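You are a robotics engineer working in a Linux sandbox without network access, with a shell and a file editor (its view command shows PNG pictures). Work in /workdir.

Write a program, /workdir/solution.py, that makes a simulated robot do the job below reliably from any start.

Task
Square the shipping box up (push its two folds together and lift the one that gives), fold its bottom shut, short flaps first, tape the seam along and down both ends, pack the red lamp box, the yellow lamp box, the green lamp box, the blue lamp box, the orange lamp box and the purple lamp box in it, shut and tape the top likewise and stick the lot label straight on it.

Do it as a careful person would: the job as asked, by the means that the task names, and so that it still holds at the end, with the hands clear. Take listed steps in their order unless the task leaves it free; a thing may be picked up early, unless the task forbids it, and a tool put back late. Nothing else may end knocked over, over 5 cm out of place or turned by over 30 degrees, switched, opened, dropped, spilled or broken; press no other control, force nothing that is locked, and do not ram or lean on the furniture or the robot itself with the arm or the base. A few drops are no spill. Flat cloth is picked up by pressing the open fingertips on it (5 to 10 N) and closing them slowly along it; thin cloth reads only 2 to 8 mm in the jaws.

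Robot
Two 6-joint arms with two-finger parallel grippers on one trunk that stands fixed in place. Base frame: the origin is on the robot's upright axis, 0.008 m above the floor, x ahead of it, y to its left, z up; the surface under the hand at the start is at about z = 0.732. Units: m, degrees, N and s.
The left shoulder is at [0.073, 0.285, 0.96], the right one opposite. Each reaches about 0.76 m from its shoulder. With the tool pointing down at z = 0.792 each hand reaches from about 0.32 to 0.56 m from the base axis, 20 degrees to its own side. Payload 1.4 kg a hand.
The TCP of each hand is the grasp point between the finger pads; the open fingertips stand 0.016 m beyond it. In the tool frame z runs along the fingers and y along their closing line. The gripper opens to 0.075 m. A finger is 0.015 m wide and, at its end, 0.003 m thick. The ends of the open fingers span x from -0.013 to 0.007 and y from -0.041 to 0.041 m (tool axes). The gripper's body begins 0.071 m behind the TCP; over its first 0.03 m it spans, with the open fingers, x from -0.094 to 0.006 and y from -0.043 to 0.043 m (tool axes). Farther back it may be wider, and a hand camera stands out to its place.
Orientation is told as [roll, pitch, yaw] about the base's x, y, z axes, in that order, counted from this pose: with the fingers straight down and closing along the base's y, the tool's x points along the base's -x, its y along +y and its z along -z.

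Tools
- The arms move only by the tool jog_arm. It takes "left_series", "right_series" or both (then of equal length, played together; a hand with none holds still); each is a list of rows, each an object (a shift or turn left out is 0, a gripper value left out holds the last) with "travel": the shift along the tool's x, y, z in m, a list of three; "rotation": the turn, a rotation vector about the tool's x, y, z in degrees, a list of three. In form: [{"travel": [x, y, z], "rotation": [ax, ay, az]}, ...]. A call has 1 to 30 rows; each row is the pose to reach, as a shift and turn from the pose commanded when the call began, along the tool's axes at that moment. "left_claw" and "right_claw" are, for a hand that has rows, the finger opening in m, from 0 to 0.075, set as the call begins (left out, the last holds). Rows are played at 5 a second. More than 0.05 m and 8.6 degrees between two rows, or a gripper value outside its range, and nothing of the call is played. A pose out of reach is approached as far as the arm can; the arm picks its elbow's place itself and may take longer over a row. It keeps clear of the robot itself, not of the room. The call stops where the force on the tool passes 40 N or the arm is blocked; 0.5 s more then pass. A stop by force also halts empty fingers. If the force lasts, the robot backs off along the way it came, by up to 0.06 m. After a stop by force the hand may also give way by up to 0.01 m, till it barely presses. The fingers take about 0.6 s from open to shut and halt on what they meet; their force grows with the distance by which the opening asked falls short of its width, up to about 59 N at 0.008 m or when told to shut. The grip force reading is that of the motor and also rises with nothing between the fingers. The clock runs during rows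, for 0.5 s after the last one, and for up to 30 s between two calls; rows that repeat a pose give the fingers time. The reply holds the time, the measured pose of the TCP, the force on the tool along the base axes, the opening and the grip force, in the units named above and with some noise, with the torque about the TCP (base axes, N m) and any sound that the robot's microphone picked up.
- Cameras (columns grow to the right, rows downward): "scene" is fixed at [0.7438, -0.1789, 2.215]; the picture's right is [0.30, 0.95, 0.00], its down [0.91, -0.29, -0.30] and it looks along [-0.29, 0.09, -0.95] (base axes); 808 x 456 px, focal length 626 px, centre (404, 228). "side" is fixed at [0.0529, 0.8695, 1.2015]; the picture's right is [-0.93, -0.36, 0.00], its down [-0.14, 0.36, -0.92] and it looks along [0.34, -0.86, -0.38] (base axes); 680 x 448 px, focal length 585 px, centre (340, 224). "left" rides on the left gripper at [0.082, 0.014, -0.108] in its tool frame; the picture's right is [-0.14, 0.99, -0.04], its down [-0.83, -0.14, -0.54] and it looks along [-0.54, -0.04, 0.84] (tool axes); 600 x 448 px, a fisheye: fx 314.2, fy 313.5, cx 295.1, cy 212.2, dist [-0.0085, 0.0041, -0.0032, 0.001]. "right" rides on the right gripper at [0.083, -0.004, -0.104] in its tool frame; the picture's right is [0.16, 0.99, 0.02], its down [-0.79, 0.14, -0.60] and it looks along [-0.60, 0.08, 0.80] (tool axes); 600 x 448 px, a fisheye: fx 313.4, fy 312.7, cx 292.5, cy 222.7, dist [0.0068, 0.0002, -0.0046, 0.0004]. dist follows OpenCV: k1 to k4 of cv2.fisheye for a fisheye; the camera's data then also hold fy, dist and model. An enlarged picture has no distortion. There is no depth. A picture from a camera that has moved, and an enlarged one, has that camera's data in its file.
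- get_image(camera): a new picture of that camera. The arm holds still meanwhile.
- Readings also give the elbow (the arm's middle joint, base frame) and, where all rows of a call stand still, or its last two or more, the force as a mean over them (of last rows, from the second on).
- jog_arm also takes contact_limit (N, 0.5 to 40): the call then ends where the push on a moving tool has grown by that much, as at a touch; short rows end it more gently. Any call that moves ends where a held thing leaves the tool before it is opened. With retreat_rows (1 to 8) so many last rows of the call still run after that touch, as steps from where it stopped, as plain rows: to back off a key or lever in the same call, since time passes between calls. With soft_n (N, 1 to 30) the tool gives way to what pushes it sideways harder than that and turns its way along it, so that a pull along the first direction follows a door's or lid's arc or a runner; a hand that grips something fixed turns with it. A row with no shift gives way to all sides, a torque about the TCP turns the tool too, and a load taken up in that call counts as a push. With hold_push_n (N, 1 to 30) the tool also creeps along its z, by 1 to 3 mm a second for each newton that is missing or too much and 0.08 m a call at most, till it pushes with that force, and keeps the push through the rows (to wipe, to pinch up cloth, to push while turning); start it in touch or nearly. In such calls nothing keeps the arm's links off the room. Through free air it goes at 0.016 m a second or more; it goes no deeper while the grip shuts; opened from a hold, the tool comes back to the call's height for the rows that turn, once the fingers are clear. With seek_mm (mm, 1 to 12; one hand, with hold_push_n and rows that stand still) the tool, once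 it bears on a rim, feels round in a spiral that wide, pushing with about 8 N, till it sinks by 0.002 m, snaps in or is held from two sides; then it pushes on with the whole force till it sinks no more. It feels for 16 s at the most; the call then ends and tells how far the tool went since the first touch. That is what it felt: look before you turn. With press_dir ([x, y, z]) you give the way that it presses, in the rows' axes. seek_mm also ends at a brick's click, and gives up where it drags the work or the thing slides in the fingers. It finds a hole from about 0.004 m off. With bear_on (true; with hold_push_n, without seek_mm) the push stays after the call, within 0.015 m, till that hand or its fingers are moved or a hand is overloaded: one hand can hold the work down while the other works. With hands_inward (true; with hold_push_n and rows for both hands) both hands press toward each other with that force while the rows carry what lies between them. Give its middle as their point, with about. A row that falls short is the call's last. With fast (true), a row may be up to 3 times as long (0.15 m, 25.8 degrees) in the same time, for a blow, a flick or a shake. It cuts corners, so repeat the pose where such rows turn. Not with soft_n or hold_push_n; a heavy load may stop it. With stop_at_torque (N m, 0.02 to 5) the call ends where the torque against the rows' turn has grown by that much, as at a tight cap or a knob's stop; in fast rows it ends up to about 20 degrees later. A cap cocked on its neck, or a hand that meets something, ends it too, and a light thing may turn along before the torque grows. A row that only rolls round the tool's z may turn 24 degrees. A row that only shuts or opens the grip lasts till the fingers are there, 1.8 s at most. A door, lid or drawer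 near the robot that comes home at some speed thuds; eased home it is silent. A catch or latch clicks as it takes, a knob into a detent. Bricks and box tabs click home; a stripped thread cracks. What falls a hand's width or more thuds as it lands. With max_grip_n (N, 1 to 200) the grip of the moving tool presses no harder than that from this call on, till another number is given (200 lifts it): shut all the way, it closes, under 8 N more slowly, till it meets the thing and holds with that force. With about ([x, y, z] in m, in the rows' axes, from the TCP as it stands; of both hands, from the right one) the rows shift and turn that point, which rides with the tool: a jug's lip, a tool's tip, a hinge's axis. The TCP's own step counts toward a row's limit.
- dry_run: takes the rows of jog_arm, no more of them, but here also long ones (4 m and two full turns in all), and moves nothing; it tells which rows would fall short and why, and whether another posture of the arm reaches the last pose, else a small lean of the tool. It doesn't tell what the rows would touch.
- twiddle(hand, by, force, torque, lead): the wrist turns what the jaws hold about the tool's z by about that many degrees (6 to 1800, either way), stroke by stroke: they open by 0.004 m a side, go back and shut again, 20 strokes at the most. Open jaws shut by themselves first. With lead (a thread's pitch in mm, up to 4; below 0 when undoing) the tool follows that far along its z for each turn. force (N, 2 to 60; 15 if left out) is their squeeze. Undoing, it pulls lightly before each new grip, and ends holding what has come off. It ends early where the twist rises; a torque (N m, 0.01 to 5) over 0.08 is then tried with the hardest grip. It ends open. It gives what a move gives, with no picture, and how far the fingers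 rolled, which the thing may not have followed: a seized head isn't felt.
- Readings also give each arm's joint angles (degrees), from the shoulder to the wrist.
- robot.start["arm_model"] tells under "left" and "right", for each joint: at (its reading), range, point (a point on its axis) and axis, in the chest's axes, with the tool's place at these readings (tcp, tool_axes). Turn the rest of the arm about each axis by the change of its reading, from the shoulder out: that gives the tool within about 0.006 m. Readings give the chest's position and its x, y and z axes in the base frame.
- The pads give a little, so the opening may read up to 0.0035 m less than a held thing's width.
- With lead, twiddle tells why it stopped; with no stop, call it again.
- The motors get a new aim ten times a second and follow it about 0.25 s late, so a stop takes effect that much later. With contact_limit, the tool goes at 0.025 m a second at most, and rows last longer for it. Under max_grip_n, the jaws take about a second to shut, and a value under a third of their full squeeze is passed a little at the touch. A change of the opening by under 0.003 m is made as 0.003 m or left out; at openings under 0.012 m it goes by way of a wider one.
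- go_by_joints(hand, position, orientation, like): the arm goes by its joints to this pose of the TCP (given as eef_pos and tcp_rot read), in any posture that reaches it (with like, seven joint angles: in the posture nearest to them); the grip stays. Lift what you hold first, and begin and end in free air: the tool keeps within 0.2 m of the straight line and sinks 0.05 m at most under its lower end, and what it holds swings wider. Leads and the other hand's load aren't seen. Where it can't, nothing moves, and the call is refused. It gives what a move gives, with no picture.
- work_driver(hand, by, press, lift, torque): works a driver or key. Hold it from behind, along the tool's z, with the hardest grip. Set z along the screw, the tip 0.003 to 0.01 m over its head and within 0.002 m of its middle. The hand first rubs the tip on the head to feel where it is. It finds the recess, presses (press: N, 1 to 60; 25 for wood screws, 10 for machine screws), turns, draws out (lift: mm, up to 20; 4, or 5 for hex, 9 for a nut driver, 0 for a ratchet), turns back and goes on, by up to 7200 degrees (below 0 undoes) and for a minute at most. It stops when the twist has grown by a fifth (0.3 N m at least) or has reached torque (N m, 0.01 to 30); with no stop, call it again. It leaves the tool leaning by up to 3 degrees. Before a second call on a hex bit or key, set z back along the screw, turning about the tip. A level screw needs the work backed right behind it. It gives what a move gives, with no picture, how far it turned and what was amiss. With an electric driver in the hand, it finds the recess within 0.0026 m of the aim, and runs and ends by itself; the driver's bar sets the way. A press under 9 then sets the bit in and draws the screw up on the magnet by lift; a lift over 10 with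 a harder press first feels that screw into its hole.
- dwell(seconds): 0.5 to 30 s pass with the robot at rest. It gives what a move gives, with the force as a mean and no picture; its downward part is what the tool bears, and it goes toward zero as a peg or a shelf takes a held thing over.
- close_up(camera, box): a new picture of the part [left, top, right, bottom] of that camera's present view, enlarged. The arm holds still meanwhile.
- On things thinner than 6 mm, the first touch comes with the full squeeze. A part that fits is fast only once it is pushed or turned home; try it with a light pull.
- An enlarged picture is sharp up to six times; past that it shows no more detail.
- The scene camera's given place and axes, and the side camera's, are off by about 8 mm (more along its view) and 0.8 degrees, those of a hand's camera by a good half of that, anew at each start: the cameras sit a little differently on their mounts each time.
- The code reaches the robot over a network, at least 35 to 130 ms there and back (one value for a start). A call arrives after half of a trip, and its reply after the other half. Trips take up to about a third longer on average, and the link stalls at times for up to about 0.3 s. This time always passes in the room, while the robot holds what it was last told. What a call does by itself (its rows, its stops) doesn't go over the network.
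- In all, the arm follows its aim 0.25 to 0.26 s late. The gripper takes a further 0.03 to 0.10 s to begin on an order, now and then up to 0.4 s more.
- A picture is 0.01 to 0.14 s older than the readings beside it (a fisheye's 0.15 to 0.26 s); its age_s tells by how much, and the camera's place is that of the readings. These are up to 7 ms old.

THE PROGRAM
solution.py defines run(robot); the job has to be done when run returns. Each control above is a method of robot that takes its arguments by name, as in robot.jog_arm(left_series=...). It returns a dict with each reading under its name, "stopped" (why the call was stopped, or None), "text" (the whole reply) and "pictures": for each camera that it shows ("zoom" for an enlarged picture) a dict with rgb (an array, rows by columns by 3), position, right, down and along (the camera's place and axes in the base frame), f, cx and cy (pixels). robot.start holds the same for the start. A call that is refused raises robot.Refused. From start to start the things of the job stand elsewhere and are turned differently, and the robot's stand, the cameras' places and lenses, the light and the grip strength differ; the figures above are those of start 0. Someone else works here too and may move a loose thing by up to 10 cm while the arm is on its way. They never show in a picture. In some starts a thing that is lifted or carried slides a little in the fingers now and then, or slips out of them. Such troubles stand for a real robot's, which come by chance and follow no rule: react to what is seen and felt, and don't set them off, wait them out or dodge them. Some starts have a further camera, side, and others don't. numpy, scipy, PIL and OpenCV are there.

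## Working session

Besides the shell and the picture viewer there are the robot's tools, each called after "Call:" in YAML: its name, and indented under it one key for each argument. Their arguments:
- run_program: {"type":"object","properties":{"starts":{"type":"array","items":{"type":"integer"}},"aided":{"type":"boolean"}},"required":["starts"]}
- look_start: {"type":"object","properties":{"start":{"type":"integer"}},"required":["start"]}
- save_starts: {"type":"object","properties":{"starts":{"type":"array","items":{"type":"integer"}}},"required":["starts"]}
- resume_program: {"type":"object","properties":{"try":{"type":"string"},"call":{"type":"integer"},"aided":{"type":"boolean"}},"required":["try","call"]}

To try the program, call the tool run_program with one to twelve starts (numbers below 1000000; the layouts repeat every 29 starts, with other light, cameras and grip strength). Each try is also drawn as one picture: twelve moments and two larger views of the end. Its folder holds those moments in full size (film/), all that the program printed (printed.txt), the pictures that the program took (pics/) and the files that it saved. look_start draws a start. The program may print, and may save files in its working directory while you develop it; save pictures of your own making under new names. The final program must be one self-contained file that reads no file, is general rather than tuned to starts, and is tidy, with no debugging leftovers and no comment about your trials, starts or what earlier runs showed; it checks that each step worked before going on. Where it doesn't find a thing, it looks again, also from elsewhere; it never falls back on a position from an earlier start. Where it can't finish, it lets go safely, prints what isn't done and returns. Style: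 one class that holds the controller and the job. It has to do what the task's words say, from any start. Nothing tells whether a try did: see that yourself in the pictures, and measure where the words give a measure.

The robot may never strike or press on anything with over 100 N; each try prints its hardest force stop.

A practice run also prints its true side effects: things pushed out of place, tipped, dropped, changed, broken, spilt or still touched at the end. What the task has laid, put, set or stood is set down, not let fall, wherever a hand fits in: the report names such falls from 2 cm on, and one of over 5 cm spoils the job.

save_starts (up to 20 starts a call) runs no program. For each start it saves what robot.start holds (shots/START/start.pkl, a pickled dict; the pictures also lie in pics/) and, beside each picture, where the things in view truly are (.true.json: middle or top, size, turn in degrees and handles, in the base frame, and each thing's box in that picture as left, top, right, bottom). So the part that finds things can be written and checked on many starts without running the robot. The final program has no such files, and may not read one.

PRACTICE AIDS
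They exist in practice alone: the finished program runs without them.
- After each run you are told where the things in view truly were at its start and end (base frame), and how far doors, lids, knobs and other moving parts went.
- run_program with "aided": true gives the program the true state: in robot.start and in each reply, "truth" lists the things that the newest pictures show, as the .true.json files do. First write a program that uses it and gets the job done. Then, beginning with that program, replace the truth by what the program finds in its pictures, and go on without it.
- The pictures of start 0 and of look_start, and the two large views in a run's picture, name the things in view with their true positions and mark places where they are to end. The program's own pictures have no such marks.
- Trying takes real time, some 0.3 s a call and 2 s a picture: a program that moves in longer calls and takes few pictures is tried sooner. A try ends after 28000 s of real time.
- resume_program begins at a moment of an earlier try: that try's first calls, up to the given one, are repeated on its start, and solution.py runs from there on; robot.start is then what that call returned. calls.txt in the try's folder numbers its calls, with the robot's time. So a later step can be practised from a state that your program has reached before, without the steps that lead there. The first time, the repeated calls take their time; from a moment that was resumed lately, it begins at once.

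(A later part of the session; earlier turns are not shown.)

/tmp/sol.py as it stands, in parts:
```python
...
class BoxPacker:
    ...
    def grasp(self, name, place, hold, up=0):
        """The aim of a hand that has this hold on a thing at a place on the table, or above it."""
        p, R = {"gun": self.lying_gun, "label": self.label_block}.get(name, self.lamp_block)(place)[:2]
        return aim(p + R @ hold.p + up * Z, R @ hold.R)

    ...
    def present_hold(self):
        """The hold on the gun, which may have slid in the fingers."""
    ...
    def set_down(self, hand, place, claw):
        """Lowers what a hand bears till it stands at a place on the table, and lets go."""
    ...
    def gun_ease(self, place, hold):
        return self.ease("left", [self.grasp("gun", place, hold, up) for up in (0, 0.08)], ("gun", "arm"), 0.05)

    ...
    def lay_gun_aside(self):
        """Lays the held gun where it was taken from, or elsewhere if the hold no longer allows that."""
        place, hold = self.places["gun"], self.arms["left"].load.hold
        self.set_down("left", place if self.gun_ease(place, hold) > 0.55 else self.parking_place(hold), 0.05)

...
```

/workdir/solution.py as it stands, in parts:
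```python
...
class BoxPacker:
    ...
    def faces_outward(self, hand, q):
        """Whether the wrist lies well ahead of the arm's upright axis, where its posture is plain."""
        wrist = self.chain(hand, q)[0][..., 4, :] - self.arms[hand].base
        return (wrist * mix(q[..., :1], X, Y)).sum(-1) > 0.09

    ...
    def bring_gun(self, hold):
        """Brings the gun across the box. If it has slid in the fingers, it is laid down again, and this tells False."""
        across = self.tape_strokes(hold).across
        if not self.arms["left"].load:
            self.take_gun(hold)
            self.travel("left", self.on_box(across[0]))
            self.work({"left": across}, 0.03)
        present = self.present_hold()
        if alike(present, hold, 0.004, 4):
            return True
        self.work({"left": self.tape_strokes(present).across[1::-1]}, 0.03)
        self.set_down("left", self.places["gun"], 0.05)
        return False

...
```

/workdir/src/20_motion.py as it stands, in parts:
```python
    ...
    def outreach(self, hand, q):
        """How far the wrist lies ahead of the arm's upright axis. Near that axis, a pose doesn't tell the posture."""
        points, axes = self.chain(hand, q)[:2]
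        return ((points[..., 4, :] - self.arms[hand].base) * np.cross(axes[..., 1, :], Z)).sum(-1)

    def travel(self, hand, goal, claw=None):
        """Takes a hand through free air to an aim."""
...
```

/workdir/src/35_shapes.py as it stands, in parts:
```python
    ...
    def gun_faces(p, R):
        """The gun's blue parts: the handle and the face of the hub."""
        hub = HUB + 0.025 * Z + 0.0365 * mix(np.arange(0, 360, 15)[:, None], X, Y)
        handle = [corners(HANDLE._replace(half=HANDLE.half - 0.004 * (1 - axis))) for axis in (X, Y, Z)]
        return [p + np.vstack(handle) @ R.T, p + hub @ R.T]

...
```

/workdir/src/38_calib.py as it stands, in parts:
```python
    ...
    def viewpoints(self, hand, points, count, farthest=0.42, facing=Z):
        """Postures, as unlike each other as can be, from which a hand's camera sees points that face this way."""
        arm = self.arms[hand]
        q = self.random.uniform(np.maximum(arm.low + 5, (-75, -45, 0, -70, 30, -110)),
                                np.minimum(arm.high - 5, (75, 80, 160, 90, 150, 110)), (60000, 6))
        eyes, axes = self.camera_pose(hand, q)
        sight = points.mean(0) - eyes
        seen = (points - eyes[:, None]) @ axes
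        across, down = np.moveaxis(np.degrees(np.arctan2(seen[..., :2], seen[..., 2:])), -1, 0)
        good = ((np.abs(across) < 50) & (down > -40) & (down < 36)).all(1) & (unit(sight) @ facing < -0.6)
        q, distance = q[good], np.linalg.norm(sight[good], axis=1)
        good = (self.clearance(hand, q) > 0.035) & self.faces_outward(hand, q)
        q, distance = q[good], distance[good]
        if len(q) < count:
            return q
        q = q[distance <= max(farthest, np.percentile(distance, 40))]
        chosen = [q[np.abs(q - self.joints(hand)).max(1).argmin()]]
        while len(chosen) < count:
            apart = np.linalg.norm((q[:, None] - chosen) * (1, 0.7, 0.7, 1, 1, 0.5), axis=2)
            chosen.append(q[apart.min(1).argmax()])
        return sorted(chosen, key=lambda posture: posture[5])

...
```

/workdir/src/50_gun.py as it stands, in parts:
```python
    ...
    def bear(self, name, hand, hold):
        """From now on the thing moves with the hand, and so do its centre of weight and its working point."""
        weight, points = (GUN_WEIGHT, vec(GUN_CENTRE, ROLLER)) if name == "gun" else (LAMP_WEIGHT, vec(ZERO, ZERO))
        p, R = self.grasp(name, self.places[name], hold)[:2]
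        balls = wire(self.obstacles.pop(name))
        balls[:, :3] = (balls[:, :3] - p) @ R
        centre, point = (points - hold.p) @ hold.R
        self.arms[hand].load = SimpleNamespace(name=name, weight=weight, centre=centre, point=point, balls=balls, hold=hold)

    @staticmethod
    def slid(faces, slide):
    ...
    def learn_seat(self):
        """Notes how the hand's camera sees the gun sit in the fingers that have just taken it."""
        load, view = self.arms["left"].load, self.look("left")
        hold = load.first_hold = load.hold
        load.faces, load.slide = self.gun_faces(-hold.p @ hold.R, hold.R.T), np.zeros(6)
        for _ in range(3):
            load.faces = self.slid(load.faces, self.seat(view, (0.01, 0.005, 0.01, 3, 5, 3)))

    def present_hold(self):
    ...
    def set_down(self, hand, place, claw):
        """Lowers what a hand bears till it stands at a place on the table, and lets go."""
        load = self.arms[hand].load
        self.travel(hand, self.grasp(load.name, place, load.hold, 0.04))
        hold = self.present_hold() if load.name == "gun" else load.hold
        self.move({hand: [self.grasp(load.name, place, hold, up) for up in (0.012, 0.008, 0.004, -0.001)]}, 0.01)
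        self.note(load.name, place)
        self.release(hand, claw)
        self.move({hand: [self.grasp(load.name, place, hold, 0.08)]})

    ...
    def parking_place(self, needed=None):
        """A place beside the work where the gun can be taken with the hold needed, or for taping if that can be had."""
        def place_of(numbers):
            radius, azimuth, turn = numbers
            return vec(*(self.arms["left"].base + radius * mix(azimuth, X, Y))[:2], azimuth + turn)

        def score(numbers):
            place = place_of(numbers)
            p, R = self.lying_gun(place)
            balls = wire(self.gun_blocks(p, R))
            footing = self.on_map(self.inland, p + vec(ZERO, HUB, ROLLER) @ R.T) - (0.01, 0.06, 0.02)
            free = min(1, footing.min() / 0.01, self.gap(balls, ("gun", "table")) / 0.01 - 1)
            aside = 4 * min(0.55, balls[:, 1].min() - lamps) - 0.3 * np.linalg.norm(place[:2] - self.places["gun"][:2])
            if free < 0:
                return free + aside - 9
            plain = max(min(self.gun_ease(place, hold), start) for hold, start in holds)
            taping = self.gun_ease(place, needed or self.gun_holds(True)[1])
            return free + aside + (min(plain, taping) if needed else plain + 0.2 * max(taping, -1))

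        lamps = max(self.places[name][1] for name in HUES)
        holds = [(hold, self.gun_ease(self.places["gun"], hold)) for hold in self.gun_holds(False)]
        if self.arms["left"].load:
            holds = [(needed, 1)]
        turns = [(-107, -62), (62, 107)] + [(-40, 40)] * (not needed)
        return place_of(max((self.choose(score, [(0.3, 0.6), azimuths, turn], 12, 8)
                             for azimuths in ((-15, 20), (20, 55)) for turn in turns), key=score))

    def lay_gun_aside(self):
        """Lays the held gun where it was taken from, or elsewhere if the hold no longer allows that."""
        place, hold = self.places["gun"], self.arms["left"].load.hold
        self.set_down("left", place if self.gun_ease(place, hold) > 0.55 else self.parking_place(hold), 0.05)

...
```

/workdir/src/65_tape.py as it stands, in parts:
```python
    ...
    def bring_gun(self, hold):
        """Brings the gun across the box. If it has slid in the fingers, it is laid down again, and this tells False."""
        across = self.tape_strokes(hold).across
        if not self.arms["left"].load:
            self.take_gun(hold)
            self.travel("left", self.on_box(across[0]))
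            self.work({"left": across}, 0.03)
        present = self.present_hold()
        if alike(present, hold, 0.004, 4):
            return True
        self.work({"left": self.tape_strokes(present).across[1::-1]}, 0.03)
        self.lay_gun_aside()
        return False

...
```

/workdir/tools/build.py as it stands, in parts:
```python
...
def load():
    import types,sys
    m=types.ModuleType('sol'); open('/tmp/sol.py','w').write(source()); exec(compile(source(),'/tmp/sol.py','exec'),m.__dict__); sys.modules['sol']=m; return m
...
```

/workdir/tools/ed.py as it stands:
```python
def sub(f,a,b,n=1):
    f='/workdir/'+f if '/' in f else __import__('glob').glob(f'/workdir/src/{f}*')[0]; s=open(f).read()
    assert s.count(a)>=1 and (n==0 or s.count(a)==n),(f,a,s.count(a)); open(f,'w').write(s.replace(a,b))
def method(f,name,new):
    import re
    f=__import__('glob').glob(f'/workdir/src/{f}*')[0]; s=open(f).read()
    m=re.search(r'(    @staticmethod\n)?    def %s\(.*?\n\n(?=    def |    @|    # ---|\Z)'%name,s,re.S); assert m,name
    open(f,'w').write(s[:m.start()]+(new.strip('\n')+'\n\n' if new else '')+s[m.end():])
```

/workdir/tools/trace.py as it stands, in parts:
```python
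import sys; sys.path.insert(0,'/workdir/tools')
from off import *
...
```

```bash
cd /workdir; cat > /tmp/e2.py <<'E'
import sys; sys.path.insert(0,'/workdir/tools')
from ed import *
sub('38','& self.faces_outward(hand, q)','& (self.outreach(hand, q) > 0.09)')
sub('50','''        if self.arms["left"].load:
            holds = [(needed, 1)]
''','')
method('50','lay_gun_aside','')
sub('65','self.lay_gun_aside()','self.set_down("left", self.places["gun"], 0.05)',2)
sub('50','''        self.travel(hand, self.grasp(load.name, place, load.hold, 0.04))
        hold = self.present_hold() if load.name == "gun" else load.hold
''','''        hold = load.first_hold
        self.travel(hand, self.grasp(load.name, place, hold, 0.045))
        if load.name == "gun":
            hold = max(self.present_hold(), hold, key=lambda hold: min(0.6, self.gun_ease(place, hold)))
''')
sub('50','''        self.arms[hand].load = SimpleNamespace(name=name, weight=weight, centre=centre, point=point, balls=balls, hold=hold)
''','''        self.arms[hand].load = SimpleNamespace(name=name, weight=weight, centre=centre, point=point, balls=balls,
                                               hold=hold, first_hold=hold)
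''')
sub('50','''        hold = load.first_hold = load.hold
        load.faces, load.slide = self.gun_faces(-hold.p @ hold.R, hold.R.T), np.zeros(6)
''','''        load.faces, load.slide = self.gun_faces(-load.hold.p @ load.hold.R, load.hold.R.T), np.zeros(6)
''')
E
./py /tmp/e2.py; cat src/30_vision.py src/35_shapes.py
```

```text
    # ------------------------------------------------------------------ seeing

    def mount_of(self, camera, picture):
        """A camera's given place and axes: in the base frame, or in that of the hand that it rides on."""
        p = np.array(picture["position"], float)
        R = Rotation.from_matrix(np.stack([picture[key] for key in ("right", "down", "along")], 1)).as_matrix()
        if camera in HANDS:
            tip, axes = self.read_pose(camera)
            return axes.T @ (p - tip), axes.T @ R
        return p, R

    def camera_pose(self, camera, q=None):
        """A camera's true place and axes; that of a hand's camera when the joints read q."""
        (p, R), error = self.mounts[camera], self.camera_errors[camera]
        p, R = p + R @ error[:3], R @ spin(error[3:])
        if camera in HANDS:
            hand = self.pose_at(camera, q)
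            return hand.p + hand.R @ p, hand.R @ R
        return p, R

    def view_of(self, camera, picture):
        return SimpleNamespace(
            camera=camera, watched=camera, rgb=np.ascontiguousarray(picture["rgb"]), q=self.joints(camera) if camera in HANDS else None,
            focal=vec(picture["f"], picture.get("fy", picture["f"])), centre=vec(picture["cx"], picture["cy"]),
            fisheye=picture["dist"] if picture.get("model") == "fisheye" else None,
            postures=[(hand, self.joints(hand), self.opening(hand)) for hand in HANDS])

    def project(self, view, points):
        p, R = self.camera_pose(view.camera, view.q)
        seen = (points - p) @ R
        flat, depth = seen[..., :2], seen[..., 2:]
        if view.fisheye is None:
            return view.centre + view.focal * flat / np.maximum(depth, 0.01)
        radius = np.linalg.norm(flat, axis=-1, keepdims=True) + 1e-12
        angle = np.arctan2(radius, depth)
        return view.centre + view.focal * flat / radius * angle * np.polyval([*view.fisheye[::-1], 1], angle ** 2)

    def look(self, camera, points=None):
        """A new picture; with points, one that is enlarged round them."""
        if camera in HANDS:
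            self.call("dwell", seconds=0.5)
        if points is None:
            return self.view_of(camera, self.call("get_image", camera=camera)["pictures"][camera])
        whole = self.view_of(camera, self.lenses[camera])
        size = vec(*whole.rgb.shape[1::-1])
        pixels = self.project(whole, np.asarray(points))
        half = size / 2 * np.clip((np.ptp(pixels, axis=0) / size).max(), 1 / 5, 0.9)
        middle = np.clip((pixels.min(0) + pixels.max(0)) / 2, half, size - half)
        box = [int(edge) for edge in (*(middle - half), *(middle + half))]
        return self.view_of(camera, self.call("close_up", camera=camera, box=box)["pictures"]["zoom"])

    @staticmethod
    def sample(image, pixels):
        maps = np.float32(pixels).reshape(-1, pixels.shape[-2], 2)
        values = cv2.remap(image, maps, None, cv2.INTER_LINEAR)
        return values.reshape(pixels.shape[:-1] + image.shape[2:])

    @staticmethod
    def smooth(view):
        return cv2.GaussianBlur(np.float32(view.rgb), (0, 0), 1.0)

    @staticmethod
    def tint(rgb):
        """A colour without its brightness."""
        return (rgb + 1) / (rgb + 1).sum(-1, keepdims=True)

    def likeness(self, view, colour, tolerance, darkest=0.3):
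        """A picture that is 1 where the view has this colour in any light and -1 where it hasn't."""
        rgb = self.smooth(view)
        off = np.linalg.norm(self.tint(rgb) - self.tint(colour), axis=-1) / tolerance
        bright = rgb.sum(-1) / colour.sum() / darkest
        return np.float32(np.clip(3 * np.minimum(1 - off, bright - 1), -1, 1))

    def hues(self, view):
        """A view's hue, saturation and value, and the table's hue in it."""
        hue, saturation, value = np.moveaxis(cv2.cvtColor(self.smooth(view) / 255, cv2.COLOR_RGB2HSV), -1, 0)
        table = np.median(np.r_[185, hue[(hue > 150) & (hue < 214) & (saturation > 0.55) & (value > 0.2)]])
        return hue, saturation, value, table

    def hue_likeness(self, view, name, palest=0.33):
        """Like likeness, for one of the strong colours. Where another of them shows, it is 0."""
        hue, saturation, value, table = self.hues(view)
        strong = np.min([(saturation - palest) / 0.05, (value - 0.13) / 0.03, np.abs(hue - table) / 2 - 3.5], 0)
        fits = {other: np.clip(np.minimum(strong, 4 - np.abs(wrap(hue - middle)) / 3), -1, 1)
                for other, middle in HUES.items()}
        return np.float32(np.maximum(fits.pop(name), np.minimum(np.max(list(fits.values()), 0), 0)))

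    def only_hue(self, view, name):
        return np.where(self.hue_likeness(view, name) > 0, np.float32(1), np.float32(-1))

    def shaded_card(self, view):
        """Like likeness, for card that may be taped, or stand in the shade and take on the table's colour."""
        red, green, blue = np.moveaxis(np.log((self.smooth(view) + 1) / self.card[view.camera]), -1, 0)
        margins = (0.41 - np.abs(red - green + 0.19)) / 0.05, (0.43 - np.abs(blue - green + 0.32)) / 0.025
        return np.float32(np.clip(np.minimum(*margins), -1, 1))

    def paper(self, view, point):
        """Like likeness, for a label near a point, with its print left out."""
        size = view.focal[0] * 0.007 / np.linalg.norm(point - self.camera_pose(view.camera, view.q)[0])
        likeness = self.likeness(view, self.card[view.camera] * PAPER, 0.03, 0.45)
        return cv2.morphologyEx(likeness, cv2.MORPH_CLOSE, np.ones((2 * int(size) + 1,) * 2))

    def unhidden(self, view):
        """A picture that is 0 where an arm, or a load that isn't being watched, may be in the way and 1 elsewhere."""
        mask = np.ones(view.rgb.shape[:2], np.float32)
        eye, axes = self.camera_pose(view.camera, view.q)
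        balls = np.vstack([self.balls(hand, q, claw, loaded=False) for hand, q, claw in view.postures])
        balls = balls[(balls[:, :3] - eye) @ axes[:, 2] > 0.07]
        radii = (balls[:, 3] + 0.006) * view.focal[0] / np.linalg.norm(balls[:, :3] - eye, axis=1)
        for pixel, radius in zip(np.clip(self.project(view, balls[:, :3]), -9999, 9999), radii):
            cv2.circle(mask, (int(pixel[0]), int(pixel[1])), int(radius), 0, -1)
        for hand, q, _ in view.postures:
            load, pose = self.arms[hand].load, self.pose_at(hand, q)
            if load and load.weight and hand != view.watched:
                cv2.fillConvexPoly(mask, cv2.convexHull(np.int32(self.project(view, pose.p + load.balls[:, :3] @ pose.R.T))), 0)
        return mask

    def outline(self, view, solids, spacing=5):
        """The silhouette of convex solids: its mask, and points on its edge with their outward normals.

        The points are given as weights on the solids' corners, so that they move with these.
        """
        eye = self.camera_pose(view.camera, view.q)[0]
        points = np.vstack(solids)
        mask = np.zeros(view.rgb.shape[:2], np.uint8)
        pick, first, weights, normals = np.eye(len(points)), 0, [], []
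        for solid in solids:
            seen = (solid - eye) @ frame(solid.mean(0) - eye, vec(0.6, 0.8, 0.1))
            ring = first + cv2.convexHull(np.float32(seen[:, :2] / seen[:, 2:]), returnPoints=False)[:, 0]
            first += len(solid)
            pixels, rim = self.project(view, points[ring]), []
            lengths = np.linalg.norm(np.roll(pixels, -1, 0) - pixels, axis=1)
            for a, b, length in zip(ring, np.roll(ring, -1), lengths):
                line = np.linspace(pick[a], pick[b], min(int(length / spacing), 40) + 2)
                rim.append(self.project(view, line @ points))
                weights.append(line[1:-1])
                normals.append(unit(rim[-1][2:] - rim[-1][:-2])[:, ::-1] * (1, -1))
            cv2.fillPoly(mask, [np.int32(np.clip(np.vstack(rim), -9999, 9999) * 16)], 1, shift=4)
        cv2.fillPoly(mask, cv2.findContours(mask, cv2.RETR_EXTERNAL, cv2.CHAIN_APPROX_SIMPLE)[0], 1)
        weights, normals = np.vstack(weights), np.vstack(normals)
        pixels = self.project(view, weights @ points)
        beyond = self.sample(mask, pixels[:, None] + normals[:, None] * vec(2, 4, 7)[:, None])
        keep = ~beyond.any(1) & ((pixels > 6) & (pixels < vec(*mask.shape[::-1]) - 7)).all(1)
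        return mask, weights[keep], normals[keep]

    def edges(self, view, likeness, solids, reach):
        """Where the picture shows the edge of a silhouette, sought up to reach pixels to both sides."""
        _, weights, normals = self.outline(view, solids)
        found = SimpleNamespace(view=view, weights=weights, normals=normals, pixels=normals, sought=0)
        if not len(weights):
            return found
        pixels = self.project(view, weights @ np.vstack(solids))
        width = 4 + reach // 4
        offsets = np.arange(-reach - width, reach + width + 1)
        lines = pixels[:, None] + normals[:, None] * offsets[:, None]
        visible = self.sample(self.unhidden(view), lines) > 0.99
        sums = np.cumsum(self.sample(likeness, lines) * visible, 1)
        steps = (2 * sums[:, width:-width] - sums[:, :-2 * width] - sums[:, 2 * width:]) / width
        best = np.argmax(steps - 0.3 * np.abs(offsets[width:-width]) / reach, 1)
        rows = np.arange(len(best))
        slopes = np.linalg.norm(np.gradient(self.sample(self.smooth(view), lines), axis=1), axis=2)
        near = best[:, None] + width + np.arange(-3, 5)
        slopes = slopes[rows[:, None], near] ** 3 + 1e-9
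        pixels = pixels + normals * ((slopes * offsets[near]).sum(1) / slopes.sum(1))[:, None]
        good = steps[rows, best] > 1.15
        found.weights, found.normals, found.pixels = weights[good], normals[good], pixels[good]
        found.sought = visible[:, reach:-reach].all(1).sum()
        return found

    def misfit(self, edges, solids):
        """How many pixels the solids' silhouette lies off the edges found."""
        return ((self.project(edges.view, edges.weights @ np.vstack(solids)) - edges.pixels) * edges.normals).sum(1)

    def fit(self, views, likenesses, shape, guess, spreads, reaches=(16, 8, 4)):
        """The numbers at which shape(numbers) best fits the views, and the share of its edge that is met."""
        guess, spreads = np.array(guess, float), np.array(spreads, float)
        steps = np.zeros(len(guess))
        for reach in reaches:
            solids = shape(guess + steps * spreads)
            found = [self.edges(view, likeness, solids, reach) for view, likeness in zip(views, likenesses)]

            def misses(trial):
                moved = shape(guess + trial * spreads)
                off = np.concatenate([self.misfit(edges, moved) for edges in found]) * 4 / reach
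                return np.r_[0.6 * np.sign(off) * np.sqrt(np.log1p(off ** 2)), trial]
            steps = least_squares(misses, steps, max_nfev=15, ftol=1e-4).x
        solids = shape(guess + steps * spreads)
        met = sum((np.abs(self.misfit(edges, solids)) < 2.5).sum() for edges in found)
        return guess + steps * spreads, met / max(20, sum(edges.sought for edges in found))

    def search(self, view, likeness, shape, guess, reach, yaws, depth=0):
        """The place within reach of the guess and the yaw at which shape(x, y, yaw, ...) best covers its colour.

        Sides that reach depth below the shape may have any colour.
        """
        likeness = likeness * self.unhidden(view)
        eye = self.camera_pose(view.camera, view.q)[0]
        best, best_score = guess, -np.inf
        for yaw in yaws:
            solids = shape(vec(*guess[:2], yaw, *guess[3:]))
            points = np.vstack(solids)
            middle, extent = (points.min(0) + points.max(0)) / 2, np.ptp(points, axis=0)
            cell = max(0.0015, extent.max() / 70)
            span, extra = int((0.75 * np.linalg.norm(extent) + depth / 2) / cell), int(reach / cell) + 1
            ticks = np.arange(-span - extra, span + extra + 1) * cell
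            grid = middle + ticks[:, None, None] * X + ticks[None, :, None] * Y
            inside, body = np.zeros((2, 2 * span + 1, 2 * span + 1), np.float32)
            for solid in solids:
                for mask, points in ((inside, solid), (body, np.vstack([solid, solid - depth * Z]))):
                    cast = eye + (points - eye) * ((middle[2] - eye[2]) / (points[:, 2:] - eye[2]))
                    cv2.fillConvexPoly(mask, cv2.convexHull(np.int32(np.round((cast - middle)[:, 1::-1] / cell + span))), 1)
            template = inside + body - cv2.dilate(body, np.ones((7, 7)))
            scores = cv2.matchTemplate(self.sample(likeness, self.project(view, grid)), template, cv2.TM_CCORR)
            score = scores.max() / np.abs(template).sum()
            if score > best_score:
                shift = (np.array(np.unravel_index(scores.argmax(), scores.shape)) - extra) * cell
                best, best_score = vec(*(guess[:2] + shift), yaw, *guess[3:]), score
        return best, best_score

    @staticmethod
    def patch(centre, half_x, half_y, cell=0.005):
        """A level grid of points round a centre."""
        xs, ys = np.arange(-half_x, half_x + 1e-9, cell), np.arange(-half_y, half_y + 1e-9, cell)
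        return centre + xs[:, None, None] * X + ys[None, :, None] * Y

    # ------------------------------------------------------------------ the things' shapes

    @staticmethod
    def carton(centre, R, corner=90, upper=(0, 0, 0, 0), lower=(0, 0, 0, 0)):
        """The carton's panels. R holds u, a and the tube's axis; flaps count front, right, back, left."""
        u, a, axis = R.T
        slant = mix(corner, u, a)
        blocks = []
        for side, along, over in zip(range(4), (u, slant, -u, -slant), (-slant, u, slant, -u)):
            length, apart = (WIDTH, LENGTH) if side % 2 else (LENGTH, WIDTH)
            height = HEIGHT - 2 * BOARD * (side % 2)
            outward = np.cross(along, axis)
            middle = centre + apart / 2 * over + BOARD / 2 * outward
            blocks.append(Block(middle, frame(axis, outward), vec(length, BOARD, height) / 2))
            for end, angle in ((axis, upper[side]), (-axis, lower[side])):
                flap = mix(angle, end, -outward)
                blocks.append(Block(middle + height / 2 * end + FLAP / 2 * flap, frame(flap, np.cross(flap, along)),
                                    vec(length - 0.006, BOARD, FLAP) / 2))
        return blocks

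    def lying_carton(self, x, y, yaw, corner=2):
        """The carton on its front wall, whose middle is at x, y."""
        u = mix(yaw, X, Y)
        centre = vec(x, y, self.table + BOARD) + WIDTH / 2 * mix(corner, u, Z)
        return self.carton(centre, np.stack([u, Z, np.cross(u, Z)], 1), corner)

    def flat_faces(self, place):
        """The faces of the flat carton that the light falls on, with their rounded edges."""
        blocks = [block._replace(half=block.half + (0.0012, 0, 0.0017)) for block in self.lying_carton(*place)]
        return ([corners(block._replace(half=block.half - 0.012 * X)) for block in blocks[:6]]
                + [corners(block)[[2, 3, 6, 7]] for block in blocks[6:]])

    def lying_gun(self, place):
        """The front end of the handle and the gun's axes: x along the handle, z along the roll's axle."""
        return vec(*place[:2], self.table + GUN_HALF), spin(place[2] * Z)

    @staticmethod
    def gun_faces(p, R):
        """The gun's blue parts: the handle and the face of the hub."""
        hub = HUB + 0.025 * Z + 0.0365 * mix(np.arange(0, 360, 15)[:, None], X, Y)
        handle = [corners(HANDLE._replace(half=HANDLE.half - 0.004 * (1 - axis))) for axis in (X, Y, Z)]
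        return [p + np.vstack(handle) @ R.T, p + hub @ R.T]

    @staticmethod
    def gun_blocks(p, R):
        parts = [HANDLE, Block(vec(0.138, -0.008, 0), spin(-35 * Z), vec(0.055, 0.022, GUN_HALF)),
                 Block(HUB, np.eye(3), vec(0.055, 0.04, GUN_HALF)), Block(HUB, np.eye(3), vec(0.04, 0.055, GUN_HALF))]
        return [Block(p + R @ part.centre, R @ part.R, part.half) for part in parts]

    def lamp_block(self, place):
        """A lamp box that stands, or that is tipped over by 90 degrees."""
        x, y, yaw, side, height, tipped = place
        return Block(vec(x, y, self.table + (side if tipped else height) / 2), spin(yaw * Z) @ spin(tipped * Y),
                     vec(side, side, height) / 2)

    def label_block(self, place):
        return Block(vec(*place[:2], self.table + place[3]), spin(place[2] * Z), LABEL / 2)

    def feeder_block(self, place):
        R = spin(place[2] * Z)
        return Block(vec(*place[:2], self.table) + R @ (0, 0.039, FEEDER[2] / 2), R, FEEDER / 2)

    def standing_box(self, place, flaps=None):
        """The squared carton, which stands on its open flaps or on its shut bottom."""
        centre = vec(*place[:2], self.table + self.rim - HEIGHT / 2)
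        return self.carton(centre, spin(place[2] * Z), place[3], self.flaps if flaps is None else flaps, [90 * (self.rim == ON_BOTTOM)] * 4)
```

```bash
cd /workdir; cat src/38_calib.py src/40_survey.py; cat tools/go.py; cat tools/sum.sh
```

```text
    # ------------------------------------------------------------------ calibration

    def viewpoints(self, hand, points, count, farthest=0.42, facing=Z):
        """Postures, as unlike each other as can be, from which a hand's camera sees points that face this way."""
        arm = self.arms[hand]
        q = self.random.uniform(np.maximum(arm.low + 5, (-75, -45, 0, -70, 30, -110)),
                                np.minimum(arm.high - 5, (75, 80, 160, 90, 150, 110)), (60000, 6))
        eyes, axes = self.camera_pose(hand, q)
        sight = points.mean(0) - eyes
        seen = (points - eyes[:, None]) @ axes
        across, down = np.moveaxis(np.degrees(np.arctan2(seen[..., :2], seen[..., 2:])), -1, 0)
        good = ((np.abs(across) < 50) & (down > -40) & (down < 36)).all(1) & (unit(sight) @ facing < -0.6)
        q, distance = q[good], np.linalg.norm(sight[good], axis=1)
        good = (self.clearance(hand, q) > 0.035) & (self.outreach(hand, q) > 0.09)
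        q, distance = q[good], distance[good]
        if len(q) < count:
            return q
        q = q[distance <= max(farthest, np.percentile(distance, 40))]
        chosen = [q[np.abs(q - self.joints(hand)).max(1).argmin()]]
        while len(chosen) < count:
            apart = np.linalg.norm((q[:, None] - chosen) * (1, 0.7, 0.7, 1, 1, 0.5), axis=2)
            chosen.append(q[apart.min(1).argmax()])
        return sorted(chosen, key=lambda posture: posture[5])

    def card_likeness(self, view, points):
        """Where a view shows card, whose colour in this camera is read off at the points."""
        pixels = self.project(view, points)
        rgb = self.sample(self.smooth(view), pixels)[self.sample(self.unhidden(view), pixels) > 0.5]
        rgb = rgb[(np.linalg.norm(self.tint(rgb) - self.tint(self.card[view.camera]), axis=1) < 0.07) & (rgb[:, 0] > 60)]
        if len(rgb) > 20:
            self.card[view.camera] = np.median(rgb, 0)
        return self.likeness(view, self.card[view.camera], 0.028, 0.4)

    def adjust(self, views, place):
        """Finds the joints' zero errors, the cameras' errors and the table's height from views of the flat carton."""
        def shape(numbers):
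            self.table, self.camera_errors["scene"] = numbers[3], numbers[4:10]
            for hand, part in zip(HANDS, numbers[10:].reshape(2, 15)):
                arm, upright = self.arms[hand], vec(0, 25, 90, 65, 90, 0)
                arm.offsets, self.camera_errors[hand] = part[:6], part[9:]
                arm.shift = part[6:9] - np.diff(self.chain(hand, upright + [0 * arm.offsets, arm.offsets])[2], axis=0)[0]
            return self.flat_faces(numbers[:3])

        middle = self.patch(vec(*place[:2], self.table) + WIDTH / 2 * mix(place[2], X, Y), 0.08, 0.1)
        likenesses = [self.card_likeness(view, middle) for view in views]
        spreads = np.r_[0.05, 0.05, 5, 0.02, 0.008, 0.008, 0.015, [0.6] * 3,
                        [0.4, 0.12, 0.12, 3, 3, 3, 0.002, 0.002, 0.002, 0.004, 0.004, 0.008, 0.4, 0.4, 0.4] * 2]
        numbers, met = self.fit(views, likenesses, shape, np.r_[place, self.table, np.zeros(36)], spreads, (40, 24, 12, 6, 4))
        return numbers[:3], met

    def calibrate(self):
        """Brings both arms and their cameras into line with the scene camera."""
        guess, reach = vec(0.47, 0.06, -90), 0.25
        for _ in range(3):
            place = self.locate("carton", "left", guess, reach)
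            u = mix(place[2], X, Y)
            sheet = Block(vec(*place[:2], self.table) + WIDTH / 2 * u, frame(Z, np.cross(Z, u)), vec(0.16, 0.11, 0))
            around = corners(sheet._replace(half=1.45 * sheet.half))
            views = [self.look("scene", around)]
            for hand in HANDS:
                for q in self.viewpoints(hand, corners(sheet), 8):
                    self.travel(hand, self.pose_at(hand, q))
                    views.append(self.look(hand))
                self.stand_back(hand)
            place, met = self.adjust(views, place)
            guess, reach = self.locate("carton", "left", place, 0.12), 0.12
            if met > 0.6 and np.linalg.norm((guess - place) * (1, 1, 0.003)) < 0.005:
                return
        raise RuntimeError("the cameras don't agree on where the carton lies")

    def feel_table(self, hand):
        """Sets the fingertips on a bare spot of the table, and so finds their true height."""
        spots = self.patch(vec(0.42, 0.2 * SIDE[hand], self.table), 0.14, 0.34, 0.02).reshape(-1, 3)
        spots = spots[self.on_map(self.inland, spots) > 0.025]
        touch = max((aim(spot, spin((heading(spot - self.arms[hand].base) + roll) * Z) @ DOWN)
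                     for spot in spots for roll in (-80, 0, 80)),
                    key=lambda goal: self.ease(hand, [goal], (), 0) - abs(goal.p[1]))
        self.travel(hand, shifted(touch, 0.04 * Z), 0)
        self.move({hand: [shifted(touch, -0.015 * Z)]}, 0.008)
        error = self.pose(hand).p[2] - self.table
        self.move({hand: [shifted(touch, 0.06 * Z)]})
        if abs(error) > 0.011:
            raise RuntimeError("the table isn't felt where it is seen")
        self.arms[hand].shift = self.arms[hand].shift - error * Z
        self.stand_back(hand)

    # ------------------------------------------------------------------ finding the things

    def learn_card_colour(self, view):
        """The flat carton is the main thing of weak colour in the middle of the table."""
        pixels = self.project(view, self.patch(vec(0.46, 0.02, self.table), 0.08, 0.16))
        rgb = self.sample(self.smooth(view), pixels)[self.sample(self.unhidden(view), pixels) > 0.5]
        self.card = dict.fromkeys(self.lenses, np.median(rgb[rgb.min(1) > 0.55 * rgb.max(1)], 0))

    def spot_carton(self, view, guess, reach):
        """The place of the lying carton. A guess with a fourth number is of one that may gape by any angle."""
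        def shape(place):
            return [corners(block) for block in self.lying_carton(*place)]
        flat, fits = len(guess) == 3, [(None, 0.5)]
        likeness = self.likeness(view, self.card[view.camera], 0.028, 0.4) if flat else self.shaded_card(view)
        for start in [guess] if flat else [vec(*guess[:3], corner) for corner in (90, 55, 20)]:
            place, score = self.search(view, likeness, shape, start, reach, guess[2] + np.arange(-51, 52, 3))
            if score > 0.4:
                fits.append(self.fit([view], [likeness], self.flat_faces if flat else shape, place, (0.02, 0.02, 5, 20)[:len(guess)]))
        return max(fits, key=lambda fit: fit[1])[0]

    def spot_box(self, view, guess, reach):
        """The place of the standing box, whose flaps may lean a little more or less than thought."""
        def shape(numbers):
            return [corners(block) for block in self.standing_box(numbers[:4], numbers[4:])]
        likeness, guess, spreads = self.shaded_card(view), np.r_[guess, self.flaps], (0.01, 0.01, 4, 2, 2, 2, 2, 2)
        place, met = self.fit([view], [likeness], shape, guess, spreads)
        if met < 0.7:
            start, _ = self.search(view, likeness, shape, guess, reach, guess[2] + np.arange(-48, 49, 4))
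            place, met = max((place, met), self.fit([view], [likeness], shape, start, spreads), key=lambda fit: fit[1])
        P("   box", place.round(3), round(met, 2))
        return place[:4] if met > 0.5 else None

    def spot_gun(self, view, guess, reach):
        def shape(place):
            return self.gun_faces(*self.lying_gun(place))
        likeness = self.only_hue(view, "blue")
        place, score = self.search(view, likeness, shape, guess, reach, np.arange(-180, 180, 6))
        place, met = self.fit([view], [likeness], shape, place, (0.01, 0.01, 10), (8, 4))
        return place if score > 0.5 and met > 0.5 else None

    def spot_label(self, view, guess, reach):
        def shape(place):
            return [corners(self.label_block(place))]
        likeness = self.paper(view, self.label_block(guess).centre)
        place, score = self.search(view, likeness, shape, guess, reach, np.arange(-180, 0, 6))
        place, met = self.fit([view], [likeness], shape, place, (0.01, 0.01, 10, 0.001), (8, 4))
        return place if score > 0.5 and met > 0.55 else None

    def spot_lamp(self, name, view, guess, reach):
        """The place of a lamp box by its upper face, which glare may make pale."""
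        def top(place):
            return [corners(self.lamp_block(place))[slice(4) if place[5] else slice(1, 8, 2)]]
        size = min(150, np.ptp(self.project(view, top(vec(*guess[:5], 0))[0]), axis=0).mean())
        kernel, light = np.ones((2 * int(size / 12) + 1,) * 2), self.smooth(view).max(-1)
        for palest in (0.33, 0.2):
            likeness = self.hue_likeness(view, name, palest)
            place, score = self.search(view, cv2.morphologyEx(likeness, cv2.MORPH_CLOSE, kernel), top, guess, reach,
                                       np.arange(0, 90 + guess[5], 10), LAMP_SIDE if guess[5] else LAMP_HEIGHT)
            middle = self.project(view, self.patch(top(place)[0].mean(0), 0.015, 0.015, 0.002))
            lit = np.clip(20 * (light / (1 + np.percentile(self.sample(light, middle), 35)) - 0.8), -1, likeness)
            place, met = self.fit([view], [cv2.morphologyEx(np.float32(lit), cv2.MORPH_CLOSE, kernel)], top, place,
                                  (0.01, 0.01, 20, 0.001, 0.0003, 0), (int(size / 8) + 3, 4))
            if score > 0.55 and met > 0.55:
                return place
        return None

    def looks(self, hand, area, near):
        """Views of an area: as things stand, with the arm out of the way, and from its hand."""
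        if near:
            yield self.look(hand)
        yield self.look("scene", area)
        self.stand_back(hand, area)
        yield self.look("scene", area)
        for middle in area[[12, 6, 8, 18, 16]]:
            for q in self.viewpoints(hand, middle + (area - area.mean(0)) / 4, 2, 0.35):
                self.travel(hand, self.pose_at(hand, q))
                yield self.look(hand)

    def locate(self, name, hand, guess=None, reach=0.13, near=False):
        """Finds a thing that lies within reach of where it was last seen, or of a guess."""
        spot, size = {"carton": (self.spot_carton, 0.2), "box": (self.spot_box, 0.12), "gun": (self.spot_gun, 0.08),
                      "label": (self.spot_label, 0.04)}.get(name, (partial(self.spot_lamp, name), 0.02))
        guess = self.places[name] if guess is None else guess
        area = self.patch(vec(*guess[:2], self.table + 0.05), reach + size, reach + size, (reach + size) / 2)
        for view in self.looks(hand, area.reshape(-1, 3), near):
            place = spot(view, guess, reach)
            if place is not None:
                return self.note(name, place)
        raise RuntimeError(f"the {title(name)} isn't to be seen")

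    def follow_box(self):
        """Keeps track of the box while a hand holds it."""
        place = self.places["box"]
        area = self.patch(vec(*place[:2], self.table + 0.1), 0.2, 0.2, 0.2).reshape(-1, 3)
        seen = self.spot_box(self.look("scene", area), place, 0.07)
        self.note("box", place if seen is None else seen)

    def approach(self, name, aims_at, claw=0, near=False):
        """Brings hands to the aims for a thing's place, and looks again till the thing is still in that place."""
        for attempt in range(5):
            before = self.places[name]
            goals = aims_at(before)
            for hand, goal in goals.items():
                self.travel(hand, goal, claw)
            place = self.locate(name, hand, near=near)
            new = aims_at(place)
            if all(alike(goals[hand], new[hand]) for hand in goals) or attempt and np.linalg.norm((place - before)[:2]) < 0.015:
                for hand in goals:
                    if not alike(self.pose(hand), new[hand]):
                        self.travel(hand, new[hand], claw)
                return place
        raise RuntimeError(f"the {title(name)} doesn't stay in its place")

    def things_moved(self):
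        """Looks over the lamp boxes that stand on the table, and tells whether one has been moved."""
        view, moved = self.look("scene", self.patch(vec(0.48, -0.3, self.table), 0.25, 0.35, 0.05).reshape(-1, 3)), False
        for name in HUES.keys() & self.obstacles.keys():
            place = self.spot_lamp(name, view, self.places[name], 0.12)
            if place is not None and np.linalg.norm((place - self.places[name])[:2]) > 0.012:
                moved = True
                self.note(name, place)
        return moved

    def note(self, name, place):
        """Keeps a thing's place in mind, also as an obstacle."""
        self.places[name] = place
        if name == "carton":
            self.obstacles[name] = self.lying_carton(*place)
        elif name == "box":
            self.obstacles[name] = self.standing_box(place)
        elif name == "gun":
            self.obstacles[name] = self.gun_blocks(*self.lying_gun(place))
        elif name == "label":
            self.obstacles[name] = [self.label_block(place)]
            if place[3] < ON_BOTTOM - 0.02:
                self.obstacles["feeder"] = [self.feeder_block(place)]
        else:
            self.obstacles[name] = [self.lamp_block(place)]
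        return place

    def map_table(self, views):
        """Maps the table's top and what stands on it besides the things of the job."""
        def distances(mask):
            return MAP_CELL * cv2.distanceTransform(np.uint8(~mask), cv2.DIST_L2, 5)

        def wide_parts(mask, *size):
            return cv2.morphologyEx(np.uint8(mask), cv2.MORPH_OPEN, np.ones(size)) > 0

        grid = self.patch(vec(*(MAP_CORNER + (0.6, 1)), self.table), 0.6, 1, MAP_CELL)
        bare, covered = np.zeros((2,) + grid.shape[:2], bool)
        for view in views:
            pixels = self.project(view, grid)
            hue, saturation, value, table = self.hues(view)
            things = self.outline(view, [corners(block._replace(half=block.half + 0.015))
                                         for name in (*self.places, "feeder") for block in self.obstacles[name]])[0]
            seen = self.unhidden(view)
            bare |= self.sample(seen * (np.abs(hue - table) < 12) * (saturation > 0.35) * (value > 0.06), pixels) > 0.5
            covered |= self.sample(seen * (1 - things), pixels) > 0.5
        rim = cv2.convexHull(np.int32(np.argwhere(wide_parts(bare & (grid[..., 0] > 0.2), 5, 5))[:, ::-1]))
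        top = cv2.fillConvexPoly(np.zeros(bare.shape, np.uint8), rim, 1) > 0
        low = wide_parts(top & covered & ~bare, 3, 3)
        tall = wide_parts(low | (~top & (grid[..., 0] > 0.7)), 11, 45)
        self.inland, self.clutter = distances(~top), [(distances(low), FEEDER[2]), (distances(tall), 0.27)]
        R = spin(-wrap(cv2.minAreaRect(rim)[2], 90) * Z)
        wall = (grid[top] @ R[:, 1]).min() - 0.04
        self.obstacles["room"] = [Block((wall - 0.5) * R[:, 1] + Z, R, vec(2, 0.5, 1))]
        self.obstacles["table"] = [Block(vec(0.8, 0, self.table - 0.5), np.eye(3), vec(0.6, 1, 0.5))]

    def survey(self):
        """Finds everything that the job needs."""
        for hand in HANDS:
            self.stand_back(hand)
        self.learn_card_colour(self.look("scene"))
        self.calibrate()
        self.home = self.locate("gun", "left", vec(0.46, 0.33, 0), 0.26)
        self.locate("label", "left", vec(0.46, 0.48, 0, FEEDER[2]), 0.24)
        for name in HUES:
            self.locate(name, "right", vec(0.5, -0.34, 0, LAMP_SIDE, LAMP_HEIGHT, 0), 0.3)
        self.map_table([self.look("scene")])
        for hand in HANDS:
            self.feel_table(hand)

"""go.py UNTIL [run key]: dev build that does the job's steps up to UNTIL"""
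import sys; import dev
st=None
if len(sys.argv)>2: d,n,st=dev.getstate(*sys.argv[2:4]); print(d,n)
open('/workdir/solution.py','w').write(dev.text('d4',st)+f'\nUNTIL={sys.argv[1]}\n')
#!/bin/bash
# sum.sh [run prefix]: one line per start: last step done and the reason for the abort
cd /workdir; p=${1:-$(ls runs | tail -1 | cut -c1-3)}
for r in runs/$p*; do echo "${r#runs/} $(grep '^== ' $r/out.txt | tail -2 | tr '\n' ' ') stops:$(grep -c '!!.*\(stopped\|out of reach\)' $r/out.txt) $(grep -o ', in [a-z_]*$' $r/out.txt | cut -c6- | tr '\n' '>') $(grep '^[A-Za-z]*Error' $r/out.txt | cut -c1-150)"; done
```

```bash
cd /workdir/tools; ../py go.py 19; cd ..; ./py -c "import ast;ast.parse(open('solution.py').read())"
```

```text
(no output)
```

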